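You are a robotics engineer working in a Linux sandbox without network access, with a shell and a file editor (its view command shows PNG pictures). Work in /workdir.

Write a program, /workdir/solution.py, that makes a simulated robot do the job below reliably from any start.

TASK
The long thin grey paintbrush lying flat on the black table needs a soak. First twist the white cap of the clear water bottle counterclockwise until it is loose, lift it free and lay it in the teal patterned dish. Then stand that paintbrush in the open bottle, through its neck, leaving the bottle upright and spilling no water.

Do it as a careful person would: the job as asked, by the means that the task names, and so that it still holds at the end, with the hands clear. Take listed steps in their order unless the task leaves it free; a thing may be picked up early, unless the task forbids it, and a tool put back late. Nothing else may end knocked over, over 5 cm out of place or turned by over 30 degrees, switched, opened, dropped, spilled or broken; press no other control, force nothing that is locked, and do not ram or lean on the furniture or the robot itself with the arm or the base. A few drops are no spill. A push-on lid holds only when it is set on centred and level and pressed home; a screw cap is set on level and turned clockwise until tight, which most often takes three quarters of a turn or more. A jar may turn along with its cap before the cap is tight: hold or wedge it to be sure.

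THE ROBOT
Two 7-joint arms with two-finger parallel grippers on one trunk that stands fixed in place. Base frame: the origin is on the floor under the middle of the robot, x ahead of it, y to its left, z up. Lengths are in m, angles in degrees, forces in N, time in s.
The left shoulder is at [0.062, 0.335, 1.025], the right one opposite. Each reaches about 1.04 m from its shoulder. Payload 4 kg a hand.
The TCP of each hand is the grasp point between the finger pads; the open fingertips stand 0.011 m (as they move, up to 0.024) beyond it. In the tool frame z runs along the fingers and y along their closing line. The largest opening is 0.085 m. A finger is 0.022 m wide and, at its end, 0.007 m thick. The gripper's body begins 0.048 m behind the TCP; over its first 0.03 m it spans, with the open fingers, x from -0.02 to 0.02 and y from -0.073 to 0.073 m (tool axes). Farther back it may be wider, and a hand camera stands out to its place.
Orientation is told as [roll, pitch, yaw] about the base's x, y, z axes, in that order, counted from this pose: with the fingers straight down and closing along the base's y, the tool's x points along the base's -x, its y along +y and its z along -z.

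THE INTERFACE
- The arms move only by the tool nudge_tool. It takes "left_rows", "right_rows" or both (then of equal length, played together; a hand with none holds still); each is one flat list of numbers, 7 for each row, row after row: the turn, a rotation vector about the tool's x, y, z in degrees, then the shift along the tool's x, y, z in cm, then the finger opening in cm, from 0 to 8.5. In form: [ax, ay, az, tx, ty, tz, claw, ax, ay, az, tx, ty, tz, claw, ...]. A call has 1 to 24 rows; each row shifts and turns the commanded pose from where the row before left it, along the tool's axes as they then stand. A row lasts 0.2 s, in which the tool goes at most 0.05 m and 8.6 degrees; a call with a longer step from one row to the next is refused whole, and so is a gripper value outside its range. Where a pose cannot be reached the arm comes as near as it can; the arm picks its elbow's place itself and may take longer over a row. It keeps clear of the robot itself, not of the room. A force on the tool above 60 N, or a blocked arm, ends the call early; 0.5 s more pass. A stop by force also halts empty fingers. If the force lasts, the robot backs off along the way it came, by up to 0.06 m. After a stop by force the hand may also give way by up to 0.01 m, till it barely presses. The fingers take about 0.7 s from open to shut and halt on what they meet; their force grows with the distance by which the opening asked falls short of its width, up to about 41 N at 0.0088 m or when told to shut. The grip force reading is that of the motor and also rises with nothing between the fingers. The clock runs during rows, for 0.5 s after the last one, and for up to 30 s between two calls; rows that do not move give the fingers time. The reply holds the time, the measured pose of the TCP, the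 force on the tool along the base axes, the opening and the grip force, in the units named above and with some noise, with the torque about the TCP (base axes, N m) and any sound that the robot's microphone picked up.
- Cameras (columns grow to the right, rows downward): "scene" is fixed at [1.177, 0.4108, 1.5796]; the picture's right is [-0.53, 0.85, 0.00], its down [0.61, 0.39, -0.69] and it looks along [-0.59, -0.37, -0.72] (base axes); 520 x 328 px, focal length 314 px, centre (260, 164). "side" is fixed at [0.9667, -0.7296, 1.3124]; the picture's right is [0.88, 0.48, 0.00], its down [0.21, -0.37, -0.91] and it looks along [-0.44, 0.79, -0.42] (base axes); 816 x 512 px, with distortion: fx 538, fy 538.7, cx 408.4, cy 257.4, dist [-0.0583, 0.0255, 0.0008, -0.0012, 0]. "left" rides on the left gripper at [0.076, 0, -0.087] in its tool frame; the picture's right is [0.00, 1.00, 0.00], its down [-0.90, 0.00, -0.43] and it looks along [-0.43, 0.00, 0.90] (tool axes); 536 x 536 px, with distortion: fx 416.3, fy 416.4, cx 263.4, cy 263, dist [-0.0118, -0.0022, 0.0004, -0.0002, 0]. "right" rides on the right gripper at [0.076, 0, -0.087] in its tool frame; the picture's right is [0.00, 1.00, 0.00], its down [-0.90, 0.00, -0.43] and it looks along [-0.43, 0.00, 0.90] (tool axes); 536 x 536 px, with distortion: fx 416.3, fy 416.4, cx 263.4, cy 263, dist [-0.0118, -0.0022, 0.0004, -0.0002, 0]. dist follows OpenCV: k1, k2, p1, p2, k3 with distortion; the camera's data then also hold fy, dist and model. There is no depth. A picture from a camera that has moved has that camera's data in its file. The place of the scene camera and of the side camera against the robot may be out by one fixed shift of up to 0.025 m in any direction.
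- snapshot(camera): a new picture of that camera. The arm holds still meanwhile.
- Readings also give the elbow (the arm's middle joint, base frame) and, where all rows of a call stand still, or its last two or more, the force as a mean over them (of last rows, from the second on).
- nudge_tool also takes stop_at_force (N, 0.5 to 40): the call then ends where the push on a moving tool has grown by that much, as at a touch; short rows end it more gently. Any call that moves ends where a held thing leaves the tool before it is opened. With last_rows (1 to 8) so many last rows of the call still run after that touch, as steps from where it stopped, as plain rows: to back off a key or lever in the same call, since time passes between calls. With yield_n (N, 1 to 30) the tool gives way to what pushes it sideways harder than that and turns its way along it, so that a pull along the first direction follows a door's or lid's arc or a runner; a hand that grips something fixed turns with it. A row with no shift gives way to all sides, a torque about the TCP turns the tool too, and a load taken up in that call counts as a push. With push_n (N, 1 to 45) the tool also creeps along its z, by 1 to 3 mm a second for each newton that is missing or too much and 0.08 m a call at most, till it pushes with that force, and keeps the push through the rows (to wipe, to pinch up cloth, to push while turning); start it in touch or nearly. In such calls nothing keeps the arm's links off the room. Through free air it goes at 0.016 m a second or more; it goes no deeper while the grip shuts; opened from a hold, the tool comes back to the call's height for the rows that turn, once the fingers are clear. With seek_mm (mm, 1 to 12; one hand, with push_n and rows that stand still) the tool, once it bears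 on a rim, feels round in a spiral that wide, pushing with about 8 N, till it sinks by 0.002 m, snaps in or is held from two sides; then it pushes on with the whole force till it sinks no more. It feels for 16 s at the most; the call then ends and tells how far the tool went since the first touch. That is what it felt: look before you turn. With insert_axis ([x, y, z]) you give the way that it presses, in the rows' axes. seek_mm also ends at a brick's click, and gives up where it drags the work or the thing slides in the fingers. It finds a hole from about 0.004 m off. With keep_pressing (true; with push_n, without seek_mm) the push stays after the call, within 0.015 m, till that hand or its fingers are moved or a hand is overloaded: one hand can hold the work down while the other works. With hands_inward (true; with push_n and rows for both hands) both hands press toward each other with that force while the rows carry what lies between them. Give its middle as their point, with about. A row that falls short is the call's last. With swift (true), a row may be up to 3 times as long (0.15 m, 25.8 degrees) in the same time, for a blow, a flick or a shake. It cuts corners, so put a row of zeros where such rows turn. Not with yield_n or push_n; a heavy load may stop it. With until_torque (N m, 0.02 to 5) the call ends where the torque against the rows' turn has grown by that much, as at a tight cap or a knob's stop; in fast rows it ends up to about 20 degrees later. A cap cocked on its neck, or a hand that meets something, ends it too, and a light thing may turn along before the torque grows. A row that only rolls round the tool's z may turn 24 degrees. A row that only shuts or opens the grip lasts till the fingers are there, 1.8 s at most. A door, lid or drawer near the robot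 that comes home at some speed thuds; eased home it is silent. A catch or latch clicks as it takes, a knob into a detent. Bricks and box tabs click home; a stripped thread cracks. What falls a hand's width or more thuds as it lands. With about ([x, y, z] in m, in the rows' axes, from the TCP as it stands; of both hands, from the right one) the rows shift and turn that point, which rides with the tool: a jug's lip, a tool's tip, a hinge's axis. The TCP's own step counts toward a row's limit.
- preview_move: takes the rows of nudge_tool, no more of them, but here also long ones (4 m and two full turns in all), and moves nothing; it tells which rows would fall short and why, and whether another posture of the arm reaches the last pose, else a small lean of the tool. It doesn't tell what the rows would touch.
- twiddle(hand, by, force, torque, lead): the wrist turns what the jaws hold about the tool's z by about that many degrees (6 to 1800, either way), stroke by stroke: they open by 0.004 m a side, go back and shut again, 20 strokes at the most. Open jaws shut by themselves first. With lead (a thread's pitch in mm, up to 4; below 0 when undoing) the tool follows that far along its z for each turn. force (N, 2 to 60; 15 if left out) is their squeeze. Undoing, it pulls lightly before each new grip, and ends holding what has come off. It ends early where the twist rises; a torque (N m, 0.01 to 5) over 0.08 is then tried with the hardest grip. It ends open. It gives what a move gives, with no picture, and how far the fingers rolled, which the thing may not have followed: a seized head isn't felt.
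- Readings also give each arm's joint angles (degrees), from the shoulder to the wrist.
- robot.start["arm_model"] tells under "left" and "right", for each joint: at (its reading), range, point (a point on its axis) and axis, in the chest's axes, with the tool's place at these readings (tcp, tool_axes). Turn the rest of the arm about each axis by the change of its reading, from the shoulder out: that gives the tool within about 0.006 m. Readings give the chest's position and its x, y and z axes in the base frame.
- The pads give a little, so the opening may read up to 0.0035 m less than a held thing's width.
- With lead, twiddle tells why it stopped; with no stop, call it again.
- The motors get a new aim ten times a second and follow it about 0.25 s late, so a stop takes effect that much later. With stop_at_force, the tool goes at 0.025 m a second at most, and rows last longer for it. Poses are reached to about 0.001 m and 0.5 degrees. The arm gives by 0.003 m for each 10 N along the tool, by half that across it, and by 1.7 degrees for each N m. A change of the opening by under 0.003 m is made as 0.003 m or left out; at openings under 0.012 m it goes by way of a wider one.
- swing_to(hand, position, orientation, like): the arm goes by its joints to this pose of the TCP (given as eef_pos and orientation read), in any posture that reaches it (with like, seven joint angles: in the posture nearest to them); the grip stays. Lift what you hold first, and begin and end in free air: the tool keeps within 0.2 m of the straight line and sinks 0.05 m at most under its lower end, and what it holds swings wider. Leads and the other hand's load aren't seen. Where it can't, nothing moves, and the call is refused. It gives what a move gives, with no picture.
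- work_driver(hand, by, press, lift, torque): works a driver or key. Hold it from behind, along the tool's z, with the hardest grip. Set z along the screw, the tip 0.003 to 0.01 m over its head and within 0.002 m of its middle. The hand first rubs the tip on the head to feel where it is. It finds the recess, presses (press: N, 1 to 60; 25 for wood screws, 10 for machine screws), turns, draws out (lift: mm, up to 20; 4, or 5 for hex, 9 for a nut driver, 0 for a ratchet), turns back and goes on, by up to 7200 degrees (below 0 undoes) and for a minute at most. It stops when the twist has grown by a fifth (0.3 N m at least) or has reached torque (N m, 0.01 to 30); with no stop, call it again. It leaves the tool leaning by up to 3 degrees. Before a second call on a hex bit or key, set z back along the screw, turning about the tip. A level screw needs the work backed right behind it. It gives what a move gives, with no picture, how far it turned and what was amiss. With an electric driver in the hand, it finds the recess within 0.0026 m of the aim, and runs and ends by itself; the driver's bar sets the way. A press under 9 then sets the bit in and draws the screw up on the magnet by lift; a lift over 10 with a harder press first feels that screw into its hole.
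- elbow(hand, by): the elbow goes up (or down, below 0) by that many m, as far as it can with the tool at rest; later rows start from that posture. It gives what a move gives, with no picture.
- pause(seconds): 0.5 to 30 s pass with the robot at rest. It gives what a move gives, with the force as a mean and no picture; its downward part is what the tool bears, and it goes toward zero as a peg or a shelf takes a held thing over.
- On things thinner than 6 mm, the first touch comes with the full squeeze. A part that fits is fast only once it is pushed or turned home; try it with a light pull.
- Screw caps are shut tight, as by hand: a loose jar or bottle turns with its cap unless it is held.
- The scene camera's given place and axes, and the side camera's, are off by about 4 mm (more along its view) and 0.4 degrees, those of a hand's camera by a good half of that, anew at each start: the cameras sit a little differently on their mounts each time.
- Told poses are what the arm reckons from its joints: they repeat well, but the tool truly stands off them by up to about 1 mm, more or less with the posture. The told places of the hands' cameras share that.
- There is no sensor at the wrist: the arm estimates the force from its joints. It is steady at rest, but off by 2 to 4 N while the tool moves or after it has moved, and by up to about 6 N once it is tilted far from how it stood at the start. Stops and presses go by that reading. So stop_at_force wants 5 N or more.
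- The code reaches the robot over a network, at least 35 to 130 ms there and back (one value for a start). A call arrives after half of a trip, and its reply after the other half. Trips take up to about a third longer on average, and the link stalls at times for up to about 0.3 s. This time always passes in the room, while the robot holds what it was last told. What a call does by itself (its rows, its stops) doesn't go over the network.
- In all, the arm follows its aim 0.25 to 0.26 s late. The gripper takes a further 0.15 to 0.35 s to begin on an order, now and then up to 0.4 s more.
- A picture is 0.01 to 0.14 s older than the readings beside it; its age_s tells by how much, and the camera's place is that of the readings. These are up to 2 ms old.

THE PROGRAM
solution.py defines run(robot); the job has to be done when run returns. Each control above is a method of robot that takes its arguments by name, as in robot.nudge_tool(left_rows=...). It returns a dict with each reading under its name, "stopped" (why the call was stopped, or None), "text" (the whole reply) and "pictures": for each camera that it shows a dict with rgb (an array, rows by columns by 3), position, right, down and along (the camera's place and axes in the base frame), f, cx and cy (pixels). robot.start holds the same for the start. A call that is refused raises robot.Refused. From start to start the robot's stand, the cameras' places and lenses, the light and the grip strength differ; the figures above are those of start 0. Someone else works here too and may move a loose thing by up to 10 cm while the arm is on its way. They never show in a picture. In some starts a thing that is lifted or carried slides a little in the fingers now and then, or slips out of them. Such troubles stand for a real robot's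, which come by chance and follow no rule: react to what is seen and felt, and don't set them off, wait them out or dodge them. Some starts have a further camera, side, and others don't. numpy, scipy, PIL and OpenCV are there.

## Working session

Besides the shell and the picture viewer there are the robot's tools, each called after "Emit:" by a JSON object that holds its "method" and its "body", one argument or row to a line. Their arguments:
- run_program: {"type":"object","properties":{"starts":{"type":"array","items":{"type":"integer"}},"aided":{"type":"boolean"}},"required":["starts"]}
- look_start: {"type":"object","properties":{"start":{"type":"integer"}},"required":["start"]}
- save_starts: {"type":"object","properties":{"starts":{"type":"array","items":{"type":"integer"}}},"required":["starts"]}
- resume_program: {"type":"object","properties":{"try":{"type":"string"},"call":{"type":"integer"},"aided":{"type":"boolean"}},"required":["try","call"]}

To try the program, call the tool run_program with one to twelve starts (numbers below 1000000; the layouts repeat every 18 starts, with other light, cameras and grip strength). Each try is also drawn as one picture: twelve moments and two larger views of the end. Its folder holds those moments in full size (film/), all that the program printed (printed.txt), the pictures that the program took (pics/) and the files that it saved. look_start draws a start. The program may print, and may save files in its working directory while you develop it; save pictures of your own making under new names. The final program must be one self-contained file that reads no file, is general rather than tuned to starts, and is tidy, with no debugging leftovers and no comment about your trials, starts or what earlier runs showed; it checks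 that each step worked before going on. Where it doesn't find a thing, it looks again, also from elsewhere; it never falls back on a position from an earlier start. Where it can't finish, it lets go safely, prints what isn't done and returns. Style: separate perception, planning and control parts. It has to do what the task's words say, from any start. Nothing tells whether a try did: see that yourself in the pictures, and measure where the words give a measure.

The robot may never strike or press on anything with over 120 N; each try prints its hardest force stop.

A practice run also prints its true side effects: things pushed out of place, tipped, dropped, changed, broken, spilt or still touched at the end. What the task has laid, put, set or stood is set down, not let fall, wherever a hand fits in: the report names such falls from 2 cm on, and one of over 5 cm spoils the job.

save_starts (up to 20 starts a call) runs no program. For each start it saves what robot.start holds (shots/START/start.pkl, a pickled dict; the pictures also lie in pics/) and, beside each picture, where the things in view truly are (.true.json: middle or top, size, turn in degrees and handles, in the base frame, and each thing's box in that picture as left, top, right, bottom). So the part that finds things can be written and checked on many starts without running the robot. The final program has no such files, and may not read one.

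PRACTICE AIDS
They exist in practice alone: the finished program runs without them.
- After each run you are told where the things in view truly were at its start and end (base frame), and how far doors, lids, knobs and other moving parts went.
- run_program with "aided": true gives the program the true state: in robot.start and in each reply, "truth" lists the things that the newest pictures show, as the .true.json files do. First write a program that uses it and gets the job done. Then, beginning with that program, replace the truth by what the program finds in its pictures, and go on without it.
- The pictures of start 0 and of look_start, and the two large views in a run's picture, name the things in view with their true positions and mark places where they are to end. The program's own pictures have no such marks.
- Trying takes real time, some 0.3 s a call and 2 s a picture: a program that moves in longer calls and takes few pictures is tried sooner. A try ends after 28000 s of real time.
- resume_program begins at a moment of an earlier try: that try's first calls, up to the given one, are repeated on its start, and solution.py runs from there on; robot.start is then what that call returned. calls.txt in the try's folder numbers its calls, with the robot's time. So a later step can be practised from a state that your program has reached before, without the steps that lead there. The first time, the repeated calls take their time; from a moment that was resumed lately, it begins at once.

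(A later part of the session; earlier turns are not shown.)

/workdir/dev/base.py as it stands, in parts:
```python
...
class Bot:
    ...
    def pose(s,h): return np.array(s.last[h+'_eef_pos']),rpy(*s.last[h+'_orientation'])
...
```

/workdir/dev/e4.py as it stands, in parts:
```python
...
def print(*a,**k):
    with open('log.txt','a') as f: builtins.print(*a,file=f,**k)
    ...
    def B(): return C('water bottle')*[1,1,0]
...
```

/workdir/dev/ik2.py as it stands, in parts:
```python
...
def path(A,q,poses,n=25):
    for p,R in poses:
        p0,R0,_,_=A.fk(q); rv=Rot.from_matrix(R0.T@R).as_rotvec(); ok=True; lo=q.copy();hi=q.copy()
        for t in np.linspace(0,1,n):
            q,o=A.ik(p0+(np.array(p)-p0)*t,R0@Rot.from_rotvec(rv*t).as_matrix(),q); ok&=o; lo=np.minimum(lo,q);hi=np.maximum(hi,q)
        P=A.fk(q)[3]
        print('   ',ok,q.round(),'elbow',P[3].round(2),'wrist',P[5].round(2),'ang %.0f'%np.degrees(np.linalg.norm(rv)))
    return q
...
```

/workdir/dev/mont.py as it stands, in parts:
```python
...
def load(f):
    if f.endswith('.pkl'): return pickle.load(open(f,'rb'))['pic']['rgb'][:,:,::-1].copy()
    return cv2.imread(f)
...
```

View /tmp/a.png

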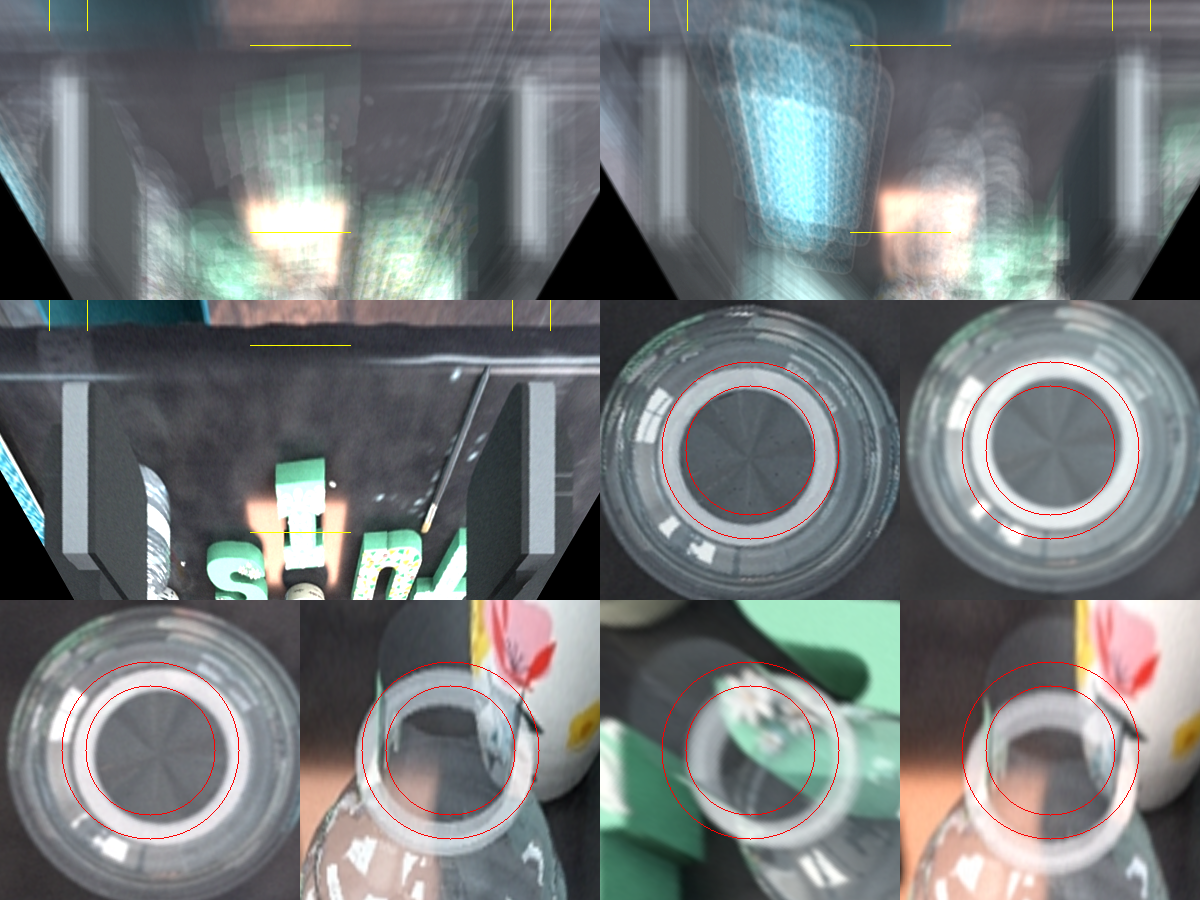

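```bash
mkdir -p /workdir/dev/src; cd /workdir/dev; cat > src/a_head.py <<'EOF'
"""Unscrew a water bottle's cap, lay it in the dish and stand a paintbrush in the bottle.

The parts, in order: shapes and geometry, perception (hand cameras only), planning, control, and the job itself.
Lengths are in m and angles in degrees; places are in the base frame unless a name says otherwise.
"""
from collections import namedtuple
from itertools import product

import cv2
import numpy as np
from scipy.optimize import least_squares
from scipy.spatial.transform import Rotation

# ----------------------------------------------------------------------------------------------------------------------
# Shapes and geometry
# ----------------------------------------------------------------------------------------------------------------------

CAP_RADIUS = 0.0143                 # of its flat top
CAP_HEIGHT = 0.039
CAPPED_HEIGHT = 0.213               # the bottle with its cap on
BOTTLE_HEIGHT = 0.185
BOTTLE_RADIUS = 0.0375
WAIST_HEIGHT = 0.080
RING_HEIGHT = 0.168                 # the pale ring round the neck
RING_RADIUS = 0.0153
DISH_SIZE = (0.205, 0.100)
DISH_FLOOR = 0.005
BRUSH_LENGTH = 0.200
BRUSH_RADIUS = 0.0055
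TUFT = 0.010                        # from the brush's tip to the middle of its bristles

OPEN = 0.085
CAMERA_PLACE = np.array([0.076, 0.0, -0.087])       # in the tool frame
CAMERA_SIGHT = np.array([-0.43, 0.0, 0.903])
PAD_HALF_WIDTH = 0.011
PAD_FACE = (0.0052, -0.0300, 0.0045)                # a pad's pale edge, hand open: thickness, first and last z

UP = np.array([0.0, 0.0, 1.0])
FINGERS_DOWN = np.diag([-1.0, 1.0, -1.0])
OTHER = {"left": "right", "right": "left"}

Pose = namedtuple("Pose", "place axes")
Brush = namedtuple("Brush", "tuft along")           # the bristles' middle, and the way from there up the handle
Dish = namedtuple("Dish", "middle along")


class Trouble(Exception):
    """A step of the job cannot be finished."""


def norm(v):
    return float(np.linalg.norm(v))


def unit(v):
    return v / np.linalg.norm(v, axis=-1, keepdims=True)


def level(v):
    return np.array([v[0], v[1], 0.0])


def at_height(point, z):
    return np.array([point[0], point[1], z])


def heading_of(v):
    return float(np.degrees(np.arctan2(v[1], v[0])))


def towards(heading):
    a = np.radians(heading)
    return np.stack([np.cos(a), np.sin(a), np.zeros_like(a)], axis=-1)


def turn(axis, degrees):
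    return Rotation.from_rotvec(np.radians(degrees) * np.asarray(axis, float)).as_matrix()


def turn_between(axes_a, axes_b):
    """The rotation vector, in degrees about the first frame's axes, that leads to the second frame."""
    return np.degrees(Rotation.from_matrix(axes_a.T @ axes_b).as_rotvec())


def angle_between(u, v):
    return float(np.degrees(np.arccos(np.clip(unit(u) @ unit(v), -1, 1))))


def tool_axes(heading, tilt):
    """Fingers lifted by `tilt` from straight down towards `heading`, closing level, the camera on top."""
    t = np.radians(tilt)
    x = np.cos(t) * towards(heading) + np.sin(t) * UP
    z = np.sin(t) * towards(heading) - np.cos(t) * UP
    return np.column_stack([x, np.cross(z, x), z])


def camera_pose(place, axes):
    """The tool pose that puts the hand's camera at `place`."""
    return Pose(place - axes @ CAMERA_PLACE, axes)


def fingertip(opening):
    """How far the fingertips stand beyond the TCP."""
    return 0.024 - 0.013 * (opening / OPEN) ** 2.5


def along_brush(brush, from_tip):
    return brush.tuft + brush.along * (from_tip - TUFT)


EOF
cat > src/b_see.py <<'EOF'
# ----------------------------------------------------------------------------------------------------------------------
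# Perception
# ----------------------------------------------------------------------------------------------------------------------

class View:
    """A hand camera's picture, colour balanced, with the means to go between pixels and places."""

    def __init__(self, picture, pose, opening, mount_error=np.zeros(3)):
        self.pose = pose
        self.eye = np.asarray(picture["position"], float) + pose.axes @ mount_error
        self.axes = np.array([picture["right"], picture["down"], picture["along"]], float)
        self.focal = np.array([picture["f"], picture.get("fy", picture["f"])])
        self.centre = np.array([picture["cx"], picture["cy"]])
        self.lens = np.asarray(picture.get("dist", np.zeros(5)), float)
        self.rgb = self._balanced(np.asarray(picture["rgb"], np.float32))
        self.shade = np.log(self.rgb.mean(axis=2) + 12)
        self.pale = self.rgb.min(axis=2)
        self.seen = self._past_fingers(opening)

    @staticmethod
    def _balanced(rgb):
        top, low = rgb.max(axis=2), rgb.min(axis=2)
        grey = rgb[(top - low < 0.3 * top) & (top > 25) & (top < 240)]
        cast = np.median(grey / grey[:, 1:2], axis=0) if len(grey) > 1000 else np.ones(3)
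        balanced = np.where(rgb.min(axis=2, keepdims=True) > 235, rgb, rgb / cast)
        return cv2.GaussianBlur(balanced.astype(np.float32), (0, 0), 0.7)

    def _past_fingers(self, opening):
        mask = np.ones(self.pale.shape, np.float32)
        half = opening / 2
        outline = [(0.012, half - 0.001, fingertip(opening) - 0.003), (0.012, half + 0.011, fingertip(opening) - 0.003),
                   (0.012, half - 0.001, -0.045), (0.02, half + 0.045, -0.03), (0.02, half + 0.045, -0.045)]
        for side in (-1, 1):
            corners = np.array([(sign * x, side * y, z) for x, y, z in outline for sign in (-1, 1)])
            pixels = self.project(self.pose.place + corners @ self.pose.axes.T)
            cv2.fillConvexPoly(mask, cv2.convexHull(pixels.astype(np.int32)), 0)
        mask[-14:] = 0
        return mask

    def project(self, points):
        local = (np.asarray(points) - self.eye) @ self.axes.T
        depth = np.maximum(local[..., 2], 1e-3)
        x, y = np.clip(local[..., 0] / depth, -2, 2), np.clip(local[..., 1] / depth, -2, 2)
        k1, k2, p1, p2, k3 = self.lens
        r2 = x * x + y * y
        gain = 1 + r2 * (k1 + r2 * (k2 + r2 * k3))
        bent = np.stack([x * gain + 2 * p1 * x * y + p2 * (r2 + 2 * x * x),
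                         y * gain + 2 * p2 * x * y + p1 * (r2 + 2 * y * y)], axis=-1)
        return bent * self.focal + self.centre

    def rays(self, pixels):
        pixels = np.asarray(pixels, float)
        flat = ((pixels - self.centre) / self.focal).reshape(-1, 1, 2)
        straight = cv2.undistortPoints(flat, np.eye(3), self.lens).reshape(-1, 2)
        rays = np.column_stack([straight, np.ones(len(straight))]) @ self.axes
        return unit(rays).reshape(pixels.shape[:-1] + (3,))

    def on_plane(self, rays, origin, normal=UP):
        return self.eye + rays * ((origin - self.eye) @ normal / (rays @ normal))[..., None]

    def sample(self, image, points):
        """The image's values where the points appear; zero outside the picture."""
        pixels = self.project(points).astype(np.float32)
        count = pixels.size // 2
        padded = np.resize(pixels.reshape(-1, 2), (-(-count // 512) * 512, 2)).reshape(-1, 512, 2)
        values = cv2.remap(image, padded, None, cv2.INTER_LINEAR)
        return values.reshape((-1,) + image.shape[2:])[:count].reshape(pixels.shape[:-1] + image.shape[2:])

    def shows(self, points):
        return self.sample(self.seen, points) > 0.99

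    def level_grid(self, z, step):
        """Points `step` apart on the level plane at height z, over what the picture covers of it."""
        rows, columns = self.pale.shape
        rays = self.rays([(0, 0), (columns, 0), (0, rows), (columns, rows)])
        rays[:, 2] = np.minimum(rays[:, 2], -0.4)
        corners = self.on_plane(rays, z * UP)
        xs, ys = (np.arange(corners[:, i].min(), corners[:, i].max(), step) for i in (0, 1))
        return np.stack(np.meshgrid(xs, ys, [z], indexing="ij"), axis=-1)[:, :, 0]


def meeting_point(eyes, rays):
    """The point nearest to the given sight lines, and its largest distance from one of them."""
    across = [np.eye(3) - np.outer(ray, ray) for ray in rays]
    point = np.linalg.lstsq(sum(across), sum(m @ eye for m, eye in zip(across, eyes)), rcond=None)[0]
    return point, max(norm(m @ (point - eye)) for m, eye in zip(across, eyes))


def measure_mount_error(views):
    """How far a camera sits from its told place, in the tool frame, by where its own open pads appear."""
    thickness, first, last = PAD_FACE
    inner, outer, gap = OPEN / 2, OPEN / 2 + thickness, 0.0005
    zs, ys = np.linspace(first + 0.002, last - 0.002, 10), np.linspace(inner + 0.001, outer - 0.001, 4)
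    edges = [([(inner, z) for z in zs], (-gap, 0), True), ([(outer, z) for z in zs], (gap, 0), False),
             ([(y, first) for y in ys], (0, -gap), True), ([(y, last) for y in ys], (0, gap), False)]

    def contrast(errors):
        total = 0
        for view, side, (points, outward, darker_outside) in product(views, (-1, 1), edges):
            shades = []
            for way in (-1, 1):
                y, z = (np.array(points) + way * np.array(outward)).T
                local = np.column_stack([np.full(len(y), PAD_HALF_WIDTH), side * y, z]) - errors[:, None]
                shades.append(view.sample(view.shade, view.pose.place + local @ view.pose.axes.T))
            step = shades[0] - shades[1]
            total += np.tanh((step if darker_outside else np.abs(step)) / 0.5).mean(axis=1)
        return total

    best = np.zeros(3)
    for spacing, count in ((0.0007, 10), (0.0002, 4)):
        errors = best + spacing * np.array(list(product(range(-count, count + 1), repeat=3)))
        best = errors[np.argmax(contrast(errors))]
    return best


def white_blobs(view):
    """Compact white patches: (pixel of the largest circle inside, its radius, the patch's pixels)."""
    white = (view.pale > 0.72 * np.percentile(view.pale, 99.8)) & (view.pale > 0.84 * view.rgb.max(axis=2))
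    white = cv2.morphologyEx((white & (view.seen > 0)).astype(np.uint8), cv2.MORPH_OPEN,
                             cv2.getStructuringElement(cv2.MORPH_ELLIPSE, (9, 9)))
    depth = cv2.distanceTransform(white, cv2.DIST_L2, cv2.DIST_MASK_PRECISE)
    count, labels = cv2.connectedComponents(white)
    for label in range(1, count):
        rows, columns = np.nonzero(labels == label)
        inmost = np.argmax(depth[rows, columns])
        radius = float(depth[rows[inmost], columns[inmost]])
        if len(rows) < 2.2 * np.pi * radius ** 2:
            yield np.array([columns[inmost], rows[inmost]], float), radius, np.column_stack([columns, rows])


def spot_caps(view, lowest, highest):
    """Rough places, judged by size, of whatever could be the cap's top between two heights; the roundest first."""
    found = []
    for pixel, radius, pixels in white_blobs(view):
        ray = view.rays(pixel)
        place = view.eye + ray * CAP_RADIUS * view.focal[0] / (radius * (ray @ view.axes[2]))
        if lowest < place[2] < highest:
            found.append((len(pixels) / radius ** 2, place))
    return [place for _, place in sorted(found, key=lambda item: item[0])]


def rim_rays(view, middle, radius, reach, ridge):
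    """Sight lines to the edge of a level white disc, or to the crest of a pale ring, that lies near `middle`."""
    spokes = towards(np.arange(0, 360, 6.0))
    radii = radius + np.arange(-reach, reach, 0.0001)
    points = middle + spokes[:, None] * radii[:, None]

    def pale(offset):
        return np.log(view.sample(view.pale, points + spokes[:, None] * offset) + 20)

    if ridge:
        rise = (pale(-0.0012) - pale(-0.0024), pale(0.0012) - pale(0.0024))
        strength = np.minimum(*rise) + (rise[0] + rise[1]) / 4
    else:
        strength = pale(-0.0006) - pale(0.0006)
    peak = np.argmax(strength, axis=1)
    spoke = np.arange(len(spokes))
    good = (strength[spoke, peak] > 0.08) & (peak > 0) & (peak < len(radii) - 1) & view.shows(points[spoke, peak])
    return unit(points[spoke, peak][good] - view.eye)


def fit_circle(views, guess, radius, ridge=False, known_height=True):
    """Fit a level circle to the pictures. Gives its middle, its radius and the share of its rim that was seen."""
    middle, size, share = np.array(guess, float), radius, 0.0
    for reach in (0.006, 0.003, 0.0015):
        sights = [(view, rim_rays(view, middle, size, reach, ridge)) for view in views]
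        if min(len(rays) for _, rays in sights) < 12:
            return middle, size, 0.0

        def misfit(p):
            centre = np.array([p[0], p[1], guess[2] if known_height else p[2]])
            gaps = [np.linalg.norm(view.on_plane(rays, centre) - centre, axis=1) - p[3] for view, rays in sights]
            return np.concatenate(gaps + [[p[3] - radius, 0.01 * (p[2] - guess[2])]])

        fit = least_squares(misfit, [*middle, size], loss="cauchy", f_scale=0.0004, x_scale=0.001)
        middle, size = fit.x[:3], fit.x[3]
        share = np.sum(np.abs(fit.fun[:-2]) < 0.0007) / (60 * len(views))
    return middle, size, share


def cap_near(view, top, within=0.02):
    """The middle of the cap's top, if the picture shows it near `top` and at that height."""
    for pixel, _, _ in white_blobs(view):
        guess = view.on_plane(view.rays(pixel), top)
        if norm(guess - top) < within:
            middle, radius, share = fit_circle([view], guess, CAP_RADIUS)
            if share > 0.55 and abs(radius - CAP_RADIUS) < 0.002:
                return middle
    return None


def ring_crest(view, middles):
    """How much paler than both its sides the neck's ring would be, spoke by spoke, about each of the middles."""
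    spokes = towards(np.arange(0, 360, 15.0))
    inside, crest, outside = (np.log(view.sample(view.pale, middles[..., None, :] + spokes * (RING_RADIUS + d)) + 20)
                              for d in (-0.0035, 0, 0.0032))
    return crest - np.maximum(inside, outside)


def find_ring(view, near, within):
    """The middle of the open neck's ring, at the height of `near` and at most `within` from it."""
    steps = np.arange(-within, within + 1e-6, 0.0015)
    middles = near + np.array([(x, y, 0) for x in steps for y in steps])
    middles = middles[view.shows(middles)]
    if not len(middles):
        return None
    score = np.clip(ring_crest(view, middles) / 0.2, -0.5, 1).mean(axis=1)
    middle, radius, share = fit_circle([view], middles[np.argmax(score)], RING_RADIUS, ridge=True)
    good = score.max() > 0.3 and share > 0.45 and abs(radius - RING_RADIUS) < 0.0012
    return middle if good else None


def find_dish(view, table):
    """The teal and white dish: the oblong of its size that covers most of that pattern and least else."""
    red, green, blue = np.moveaxis(view.rgb, 2, 0)
    teal = (red < 0.72 * blue) & (red < 0.8 * green) & (blue > 0.92 * green) & (blue > 70)
    step = 0.001
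    grid = view.level_grid(table + 0.008, step)
    seen = view.sample(view.seen, grid)
    weight = cv2.blur(seen, (25, 25)) + 1e-3

    def nearby(image):
        return cv2.blur(view.sample(image.astype(np.float32), grid) * seen, (25, 25)) / weight

    lines = red > 1.15 * cv2.GaussianBlur(red, (0, 0), 0.006 * view.focal[0] / (view.eye[2] - table)) + 8
    pattern = (nearby(teal) > 0.25) & (nearby(lines) > 0.12)
    votes = (np.where(pattern, 1.0, -1.0) * seen)[::3, ::3].astype(np.float32)
    offsets = 3 * step * np.stack(np.mgrid[-40:41, -40:41], axis=-1)
    best = (0.0, None)
    for heading in range(-90, 90, 4):
        along, across = towards(heading), towards(heading + 90)
        oblong = (np.abs(offsets @ along[:2]) < DISH_SIZE[0] / 2) & (np.abs(offsets @ across[:2]) < DISH_SIZE[1] / 2)
        cover = cv2.filter2D(votes, -1, (oblong / oblong.sum()).astype(np.float32), borderType=cv2.BORDER_CONSTANT)
        if cover.max() > best[0]:
            row, column = np.unravel_index(np.argmax(cover), cover.shape)
            best = (cover.max(), Dish(at_height(grid[3 * row, 3 * column], table + DISH_FLOOR), along))
    return best[1] if best[0] > 0.35 else None


def tan_patches(view, origin, normal):
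    """Middles, on a plane, of the bristle-coloured patches that are about as large as the brush's tuft."""
    red, green, blue = np.moveaxis(view.rgb, 2, 0)
    depth, hue = (red - blue) / (red + 1), (green - blue) / np.maximum(red - blue, 1)
    tan = (depth > 0.2) & (depth < 0.58) & (hue > 0.42) & (hue < 0.95) & (red > 70) & (view.seen > 0)
    tan = cv2.morphologyEx(tan.astype(np.uint8), cv2.MORPH_OPEN, np.ones((3, 3), np.uint8))
    _, _, stats, middles = cv2.connectedComponentsWithStats(tan)
    for pixels, middle in zip(stats[1:, cv2.CC_STAT_AREA], middles[1:]):
        place = view.on_plane(view.rays(middle), origin, normal)
        distance = (place - view.eye) @ view.axes[2]
        if distance > 0 and 30e-6 < pixels * (distance / view.focal[0]) ** 2 < 420e-6:
            yield place


def shaft_evidence(view, tuft, ways, normal):
    """For each way from a tuft: how well a ferrule and a dark handle show along it, and the way that they truly run."""
    stations = 0.022 + 0.02 * np.arange(8)
    lengthwise = stations[:, None] + np.linspace(-0.008, 0.008, 7)
    sideways = np.arange(-22, 23) * 0.0005
    across = np.cross(normal, ways)
    spine = tuft + ways[:, None, None] * lengthwise[..., None]
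    points = spine[:, :, :, None] + across[:, None, None, None] * sideways[:, None]
    seen = view.shows(points[:, :, ::3, ::11]).all(axis=(2, 3))
    profile = view.sample(view.shade, points)
    slope = np.abs(np.median(profile[..., 3:] - profile[..., :-3], axis=2))
    one_side, other_side = slope[..., 6:17], slope[..., 25:36]
    edges = np.minimum(one_side.max(axis=2), other_side.max(axis=2))
    colour = view.sample(view.rgb, spine).mean(axis=2)
    grey = np.ptp(colour, axis=2) < 0.3 * colour.max(axis=2) + 6
    tuft_red = view.sample(view.rgb, tuft[None])[0, 0]
    dark = (colour.mean(axis=2) < 0.75 * tuft_red) | (stations < 0.045)
    marks = np.tanh(edges / 0.2) * grey * dark * seen
    shifts = (one_side.argmax(axis=2) + other_side.argmax(axis=2) - 10) * 0.00025
    lean = (marks * shifts) @ stations / (marks @ stations ** 2 + 1e-9)
    return marks.sum(axis=1) / np.maximum(seen.sum(axis=1), 3), unit(ways + across * lean[:, None])


def find_brush(view, z):
    """The brush, taken as lying level at height z."""
    best = (0.0, None)
    for tuft in tan_patches(view, z * UP, UP):
        score, ways = shaft_evidence(view, tuft, towards(np.arange(0, 360, 1.0)), UP)
        way = ways[np.argmax(score)]
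        for _ in range(2):
            score, (way,) = shaft_evidence(view, tuft, way[None], UP)
        if score[0] > best[0]:
            best = (score[0], Brush(tuft, way))
    return best


def brush_in_space(views, brushes):
    """The brush's true line, from how it appears in two pictures taken from either side of it."""
    rays = [unit(brush.tuft - view.eye) for view, brush in zip(views, brushes)]
    tuft, miss = meeting_point([view.eye for view in views], rays)
    along = unit(np.cross(*(np.cross(ray, brush.along) for ray, brush in zip(rays, brushes))))
    return Brush(tuft, along * np.sign(along @ brushes[0].along)) if miss < 0.003 else None


def hanging_tufts(view, grip, expected):
    """Sight lines to what could be the tuft of a brush held at `grip`, each with its likelihood."""
    shaft = unit(grip - expected)
    normal = unit(np.cross(shaft, np.cross(view.eye - expected, shaft)))
    found = []
    for tuft in tan_patches(view, expected, normal):
        if norm(tuft - expected) < 0.08:
            ways = np.array([turn(normal, a) @ unit(grip - tuft) for a in np.arange(-4, 4.1, 1.0)])
            found.append((shaft_evidence(view, tuft, ways, normal)[0].max(), unit(tuft - view.eye)))
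    return [(score, ray) for score, ray in found if score > 0.3]


EOF
cat > t0.py <<'EOF'
import pickle,glob,os,time,json
exec(open('/workdir/dev/src/a_head.py').read()+open('/workdir/dev/src/b_see.py').read())
np.set_printoptions(precision=4,suppress=True,linewidth=200)
def pose_of(st,h): return Pose(np.array(st[h+'_eef_pos']),Rotation.from_euler('xyz',st[h+'_orientation'],degrees=True).as_matrix()@FINGERS_DOWN)
def V(run,name,err=None):
    d=pickle.load(open(glob.glob(f'/workdir/runs/{run}/d_{name}*.pkl')[0],'rb')); st=d['state']
    h=min(('left','right'),key=lambda h:norm(np.array(st[h+'_eef_pos'])+pose_of(st,h).axes@CAMERA_PLACE-d['pic']['position']))
    v=View(d['pic'],pose_of(st,h),st[h+'_opening'],np.zeros(3) if err is None else err[h]); v.truth={t['name']:t for t in st['truth']}; v.st=st; v.hand=h
    return v
def calib(run):
    f=f'/tmp/cal_{run}.pkl'
    if not os.path.exists(f): pickle.dump({'left':measure_mount_error([V(run,'01')]),'right':measure_mount_error([V(run,'02')])},open(f,'wb'))
    return pickle.load(open(f,'rb'))
EOF
cat > t1.py <<'EOF'
from t0 import *
E=[]
for i in range(18):
    st=pickle.load(open(f'../shots/{i}/start.pkl','rb'))
    e=[measure_mount_error([View(st['pictures'][h],pose_of(st,h),0.085)]) for h in('left','right')]; E.append(e)
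    if i<8: c=calib(f'006_start{i}'); print(i,(np.array(e)*1000).round(1).ravel(),(np.array([c['left'],c['right']])*1000).round(1).ravel())
E=np.array(E)*1000; print(E.mean(0),E.std(0),np.abs(E).max(0))
for i in range(8):
    run=f'006_start{i}'; o=[]
    for err in(None,calib(run)):
        v=V(run,'02',err); B=np.array(v.truth['water bottle']['centre']); B[2]=0.953
        sp=spot_caps(v,0.8,1.1)
        a,b=V(run,'03',err),V(run,'04',err)
        m,r,s=fit_circle([a,b],sp[0]*[0,0,0]+B+[0.002,0,0.008],CAP_RADIUS,known_height=False)
        o.append('%s r%.1f s%.2f'%(((m-B)*1000).round(1),r*1000,s))
    print(i,[((p-B)*1000).round() for p in sp],*o)
EOF
time python3 t1.py
```

```text
0 [-2.3 -1.6  2.5 -4.7  0.2  1.2] [-2.3 -1.   3.  -4.   0.7  2.9]
1 [-0.9 -1.1  0.9  0.5 -0.5 -2.8] [-1.  -0.9 -0.4  1.  -0.2 -2.9]
2 [-5.1 -3.1  0.4 -1.2  0.5 -7. ] [-5.8 -3.   1.8 -1.4  0.9 -6.8]
3 [-0.9 -0.9  3.  -1.1 -0.2 -4.9] [-1.2 -0.9  2.8  0.  -0.2 -3.5]
4 [-0.2  0.7 -0.5 -0.7  0.   0.3] [ 0.2  1.2 -1.8  0.2  0.9  0.5]
5 [-0.9  0.9  0.2 -0.7 -1.6  0.3] [-2.1  0.9 -0.2 -1.2 -1.2  0.5]
6 [-1.2 -2.1  4.  -3.2 -2.1  0.2] [-1.9 -1.6  4.  -2.8 -1.4  0.5]
7 [-0.9  1.4 -0.3 -2.8  2.3 -0.9] [ 3.  -0.5 -3.7 -2.3  3.  -0.5]
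[[-1.8778 -0.0778  1.6278]
 [-1.9056 -0.0944 -2.0389]] [[1.4891 1.4703 2.3624]
 [1.7469 1.4374 2.7315]] [[5.1 3.1 6. ]
 [4.7 3.2 7.6]]
0 [array([  2.,   5., -22.])] [-0.8  0.6  5.3] r13.8 s0.86 [-2.1 -0.5  0.5] r13.8 s0.85
1 [array([-9., -3., 17.])] [-1.9 -0.4 -2.7] r14.0 s0.86 [-2.7 -0.4 -0.1] r14.1 s0.86
2 [array([-4., -1.,  9.])] [ 2.3  2.  -4.2] r13.7 s0.87 [-2.3 -0.2  0.4] r13.7 s0.88
3 [array([-8., -8., 18.])] [ 1.2 -1.4 -3.6] r14.0 s0.85 [-0.8 -1.8 -0.9] r14.0 s0.86
4 [array([  0.,   2., -18.])] [-3.1  0.2  4.6] r13.6 s0.89 [-2.4 -0.6  4.4] r13.6 s0.88
5 [array([-2.,  0., -8.])] [-1.6 -1.3 -2.7] r14.3 s0.88 [-2.6 -0.3 -3.7] r14.3 s0.88
6 [array([  2.,   5., -20.])] [ 0.2 -1.3 -0.5] r14.2 s0.84 [-2.2 -0.6 -2.5] r14.2 s0.84
7 [array([  1.,   4., -18.])] [-1.   1.6  5. ] r15.1 s0.53 [-2.7  1.1 -1.6] r14.0 s0.86
real	0m14.017s
user	0m12.664s
sys	0m1.231s
```

```bash
cd /workdir; ls -la . dev dev/src; cat dev/src/a_head.py; cat dev/t0.py dev/t1.py
```

```text
.:
total 40
drwxr-xr-x  7 agent agent  4096 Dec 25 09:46 .
drwxr-xr-x 22 root  root   4096 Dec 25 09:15 ..
drwxr-xr-x  3 agent agent  4096 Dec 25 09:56 dev
drwxr-xr-x  2 agent agent  4096 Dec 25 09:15 pics
drwxr-xr-x 19 agent agent  4096 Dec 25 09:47 runs
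drwxr-xr-x 20 agent agent  4096 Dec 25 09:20 shots
-rw-r--r--  1 agent agent 11238 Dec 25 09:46 solution.py
drwxr-xr-x  3 agent agent  4096 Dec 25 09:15 start0

dev:
total 68
drwxr-xr-x 3 agent agent 4096 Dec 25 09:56 .
drwxr-xr-x 7 agent agent 4096 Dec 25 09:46 ..
-rw-r--r-- 1 agent agent 4712 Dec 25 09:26 base.py
-rw-r--r-- 1 agent agent  875 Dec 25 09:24 e1.py
-rw-r--r-- 1 agent agent 1982 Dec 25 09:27 e2.py
-rw-r--r-- 1 agent agent 2102 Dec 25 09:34 e3.py
-rw-r--r-- 1 agent agent 6661 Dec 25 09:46 e4.py
-rw-r--r-- 1 agent agent  866 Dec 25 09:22 ik1.py
-rw-r--r-- 1 agent agent  979 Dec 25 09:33 ik2.py
-rw-r--r-- 1 agent agent  700 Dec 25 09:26 mont.py
drwxr-xr-x 2 agent agent 4096 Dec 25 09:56 src
-rw-r--r-- 1 agent agent  967 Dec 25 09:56 t0.py
-rw-r--r-- 1 agent agent  871 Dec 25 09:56 t1.py
-rw-r--r-- 1 agent agent 1010 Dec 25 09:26 v1.py
-rw-r--r-- 1 agent agent 2256 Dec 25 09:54 v2.py

dev/src:
total 28
drwxr-xr-x 2 agent agent  4096 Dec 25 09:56 .
drwxr-xr-x 3 agent agent  4096 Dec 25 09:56 ..
-rw-r--r-- 1 agent agent  3458 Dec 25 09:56 a_head.py
-rw-r--r-- 1 agent agent 16232 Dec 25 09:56 b_see.py
"""Unscrew a water bottle's cap, lay it in the dish and stand a paintbrush in the bottle.

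The parts, in order: shapes and geometry, perception (hand cameras only), planning, control, and the job itself.
Lengths are in m and angles in degrees; places are in the base frame unless a name says otherwise.
"""
from collections import namedtuple
from itertools import product

import cv2
import numpy as np
from scipy.optimize import least_squares
from scipy.spatial.transform import Rotation

# ----------------------------------------------------------------------------------------------------------------------
# Shapes and geometry
# ----------------------------------------------------------------------------------------------------------------------

CAP_RADIUS = 0.0143                 # of its flat top
CAP_HEIGHT = 0.039
CAPPED_HEIGHT = 0.213               # the bottle with its cap on
BOTTLE_HEIGHT = 0.185
BOTTLE_RADIUS = 0.0375
WAIST_HEIGHT = 0.080
RING_HEIGHT = 0.168                 # the pale ring round the neck
RING_RADIUS = 0.0153
DISH_SIZE = (0.205, 0.100)
DISH_FLOOR = 0.005
BRUSH_LENGTH = 0.200
BRUSH_RADIUS = 0.0055
TUFT = 0.010                        # from the brush's tip to the middle of its bristles

OPEN = 0.085
CAMERA_PLACE = np.array([0.076, 0.0, -0.087])       # in the tool frame
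CAMERA_SIGHT = np.array([-0.43, 0.0, 0.903])
PAD_HALF_WIDTH = 0.011
PAD_FACE = (0.0052, -0.0300, 0.0045)                # a pad's pale edge, hand open: thickness, first and last z

UP = np.array([0.0, 0.0, 1.0])
FINGERS_DOWN = np.diag([-1.0, 1.0, -1.0])
OTHER = {"left": "right", "right": "left"}

Pose = namedtuple("Pose", "place axes")
Brush = namedtuple("Brush", "tuft along")           # the bristles' middle, and the way from there up the handle
Dish = namedtuple("Dish", "middle along")


class Trouble(Exception):
    """A step of the job cannot be finished."""


def norm(v):
    return float(np.linalg.norm(v))


def unit(v):
    return v / np.linalg.norm(v, axis=-1, keepdims=True)


def level(v):
    return np.array([v[0], v[1], 0.0])


def at_height(point, z):
    return np.array([point[0], point[1], z])


def heading_of(v):
    return float(np.degrees(np.arctan2(v[1], v[0])))


def towards(heading):
    a = np.radians(heading)
    return np.stack([np.cos(a), np.sin(a), np.zeros_like(a)], axis=-1)


def turn(axis, degrees):
    return Rotation.from_rotvec(np.radians(degrees) * np.asarray(axis, float)).as_matrix()


def turn_between(axes_a, axes_b):
    """The rotation vector, in degrees about the first frame's axes, that leads to the second frame."""
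    return np.degrees(Rotation.from_matrix(axes_a.T @ axes_b).as_rotvec())


def angle_between(u, v):
    return float(np.degrees(np.arccos(np.clip(unit(u) @ unit(v), -1, 1))))


def tool_axes(heading, tilt):
    """Fingers lifted by `tilt` from straight down towards `heading`, closing level, the camera on top."""
    t = np.radians(tilt)
    x = np.cos(t) * towards(heading) + np.sin(t) * UP
    z = np.sin(t) * towards(heading) - np.cos(t) * UP
    return np.column_stack([x, np.cross(z, x), z])


def camera_pose(place, axes):
    """The tool pose that puts the hand's camera at `place`."""
    return Pose(place - axes @ CAMERA_PLACE, axes)


def fingertip(opening):
    """How far the fingertips stand beyond the TCP."""
    return 0.024 - 0.013 * (opening / OPEN) ** 2.5


def along_brush(brush, from_tip):
    return brush.tuft + brush.along * (from_tip - TUFT)


import pickle,glob,os,time,json
exec(open('/workdir/dev/src/a_head.py').read()+open('/workdir/dev/src/b_see.py').read())
np.set_printoptions(precision=4,suppress=True,linewidth=200)
def pose_of(st,h): return Pose(np.array(st[h+'_eef_pos']),Rotation.from_euler('xyz',st[h+'_orientation'],degrees=True).as_matrix()@FINGERS_DOWN)
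def V(run,name,err=None):
    d=pickle.load(open(glob.glob(f'/workdir/runs/{run}/d_{name}*.pkl')[0],'rb')); st=d['state']
    h=min(('left','right'),key=lambda h:norm(np.array(st[h+'_eef_pos'])+pose_of(st,h).axes@CAMERA_PLACE-d['pic']['position']))
    v=View(d['pic'],pose_of(st,h),st[h+'_opening'],np.zeros(3) if err is None else err[h]); v.truth={t['name']:t for t in st['truth']}; v.st=st; v.hand=h
    return v
def calib(run):
    f=f'/tmp/cal_{run}.pkl'
    if not os.path.exists(f): pickle.dump({'left':measure_mount_error([V(run,'01')]),'right':measure_mount_error([V(run,'02')])},open(f,'wb'))
    return pickle.load(open(f,'rb'))
from t0 import *
E=[]
for i in range(18):
    st=pickle.load(open(f'../shots/{i}/start.pkl','rb'))
    e=[measure_mount_error([View(st['pictures'][h],pose_of(st,h),0.085)]) for h in('left','right')]; E.append(e)
    if i<8: c=calib(f'006_start{i}'); print(i,(np.array(e)*1000).round(1).ravel(),(np.array([c['left'],c['right']])*1000).round(1).ravel())
E=np.array(E)*1000; print(E.mean(0),E.std(0),np.abs(E).max(0))
for i in range(8):
    run=f'006_start{i}'; o=[]
    for err in(None,calib(run)):
        v=V(run,'02',err); B=np.array(v.truth['water bottle']['centre']); B[2]=0.953
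        sp=spot_caps(v,0.8,1.1)
        a,b=V(run,'03',err),V(run,'04',err)
        m,r,s=fit_circle([a,b],sp[0]*[0,0,0]+B+[0.002,0,0.008],CAP_RADIUS,known_height=False)
        o.append('%s r%.1f s%.2f'%(((m-B)*1000).round(1),r*1000,s))
    print(i,[((p-B)*1000).round() for p in sp],*o)
```

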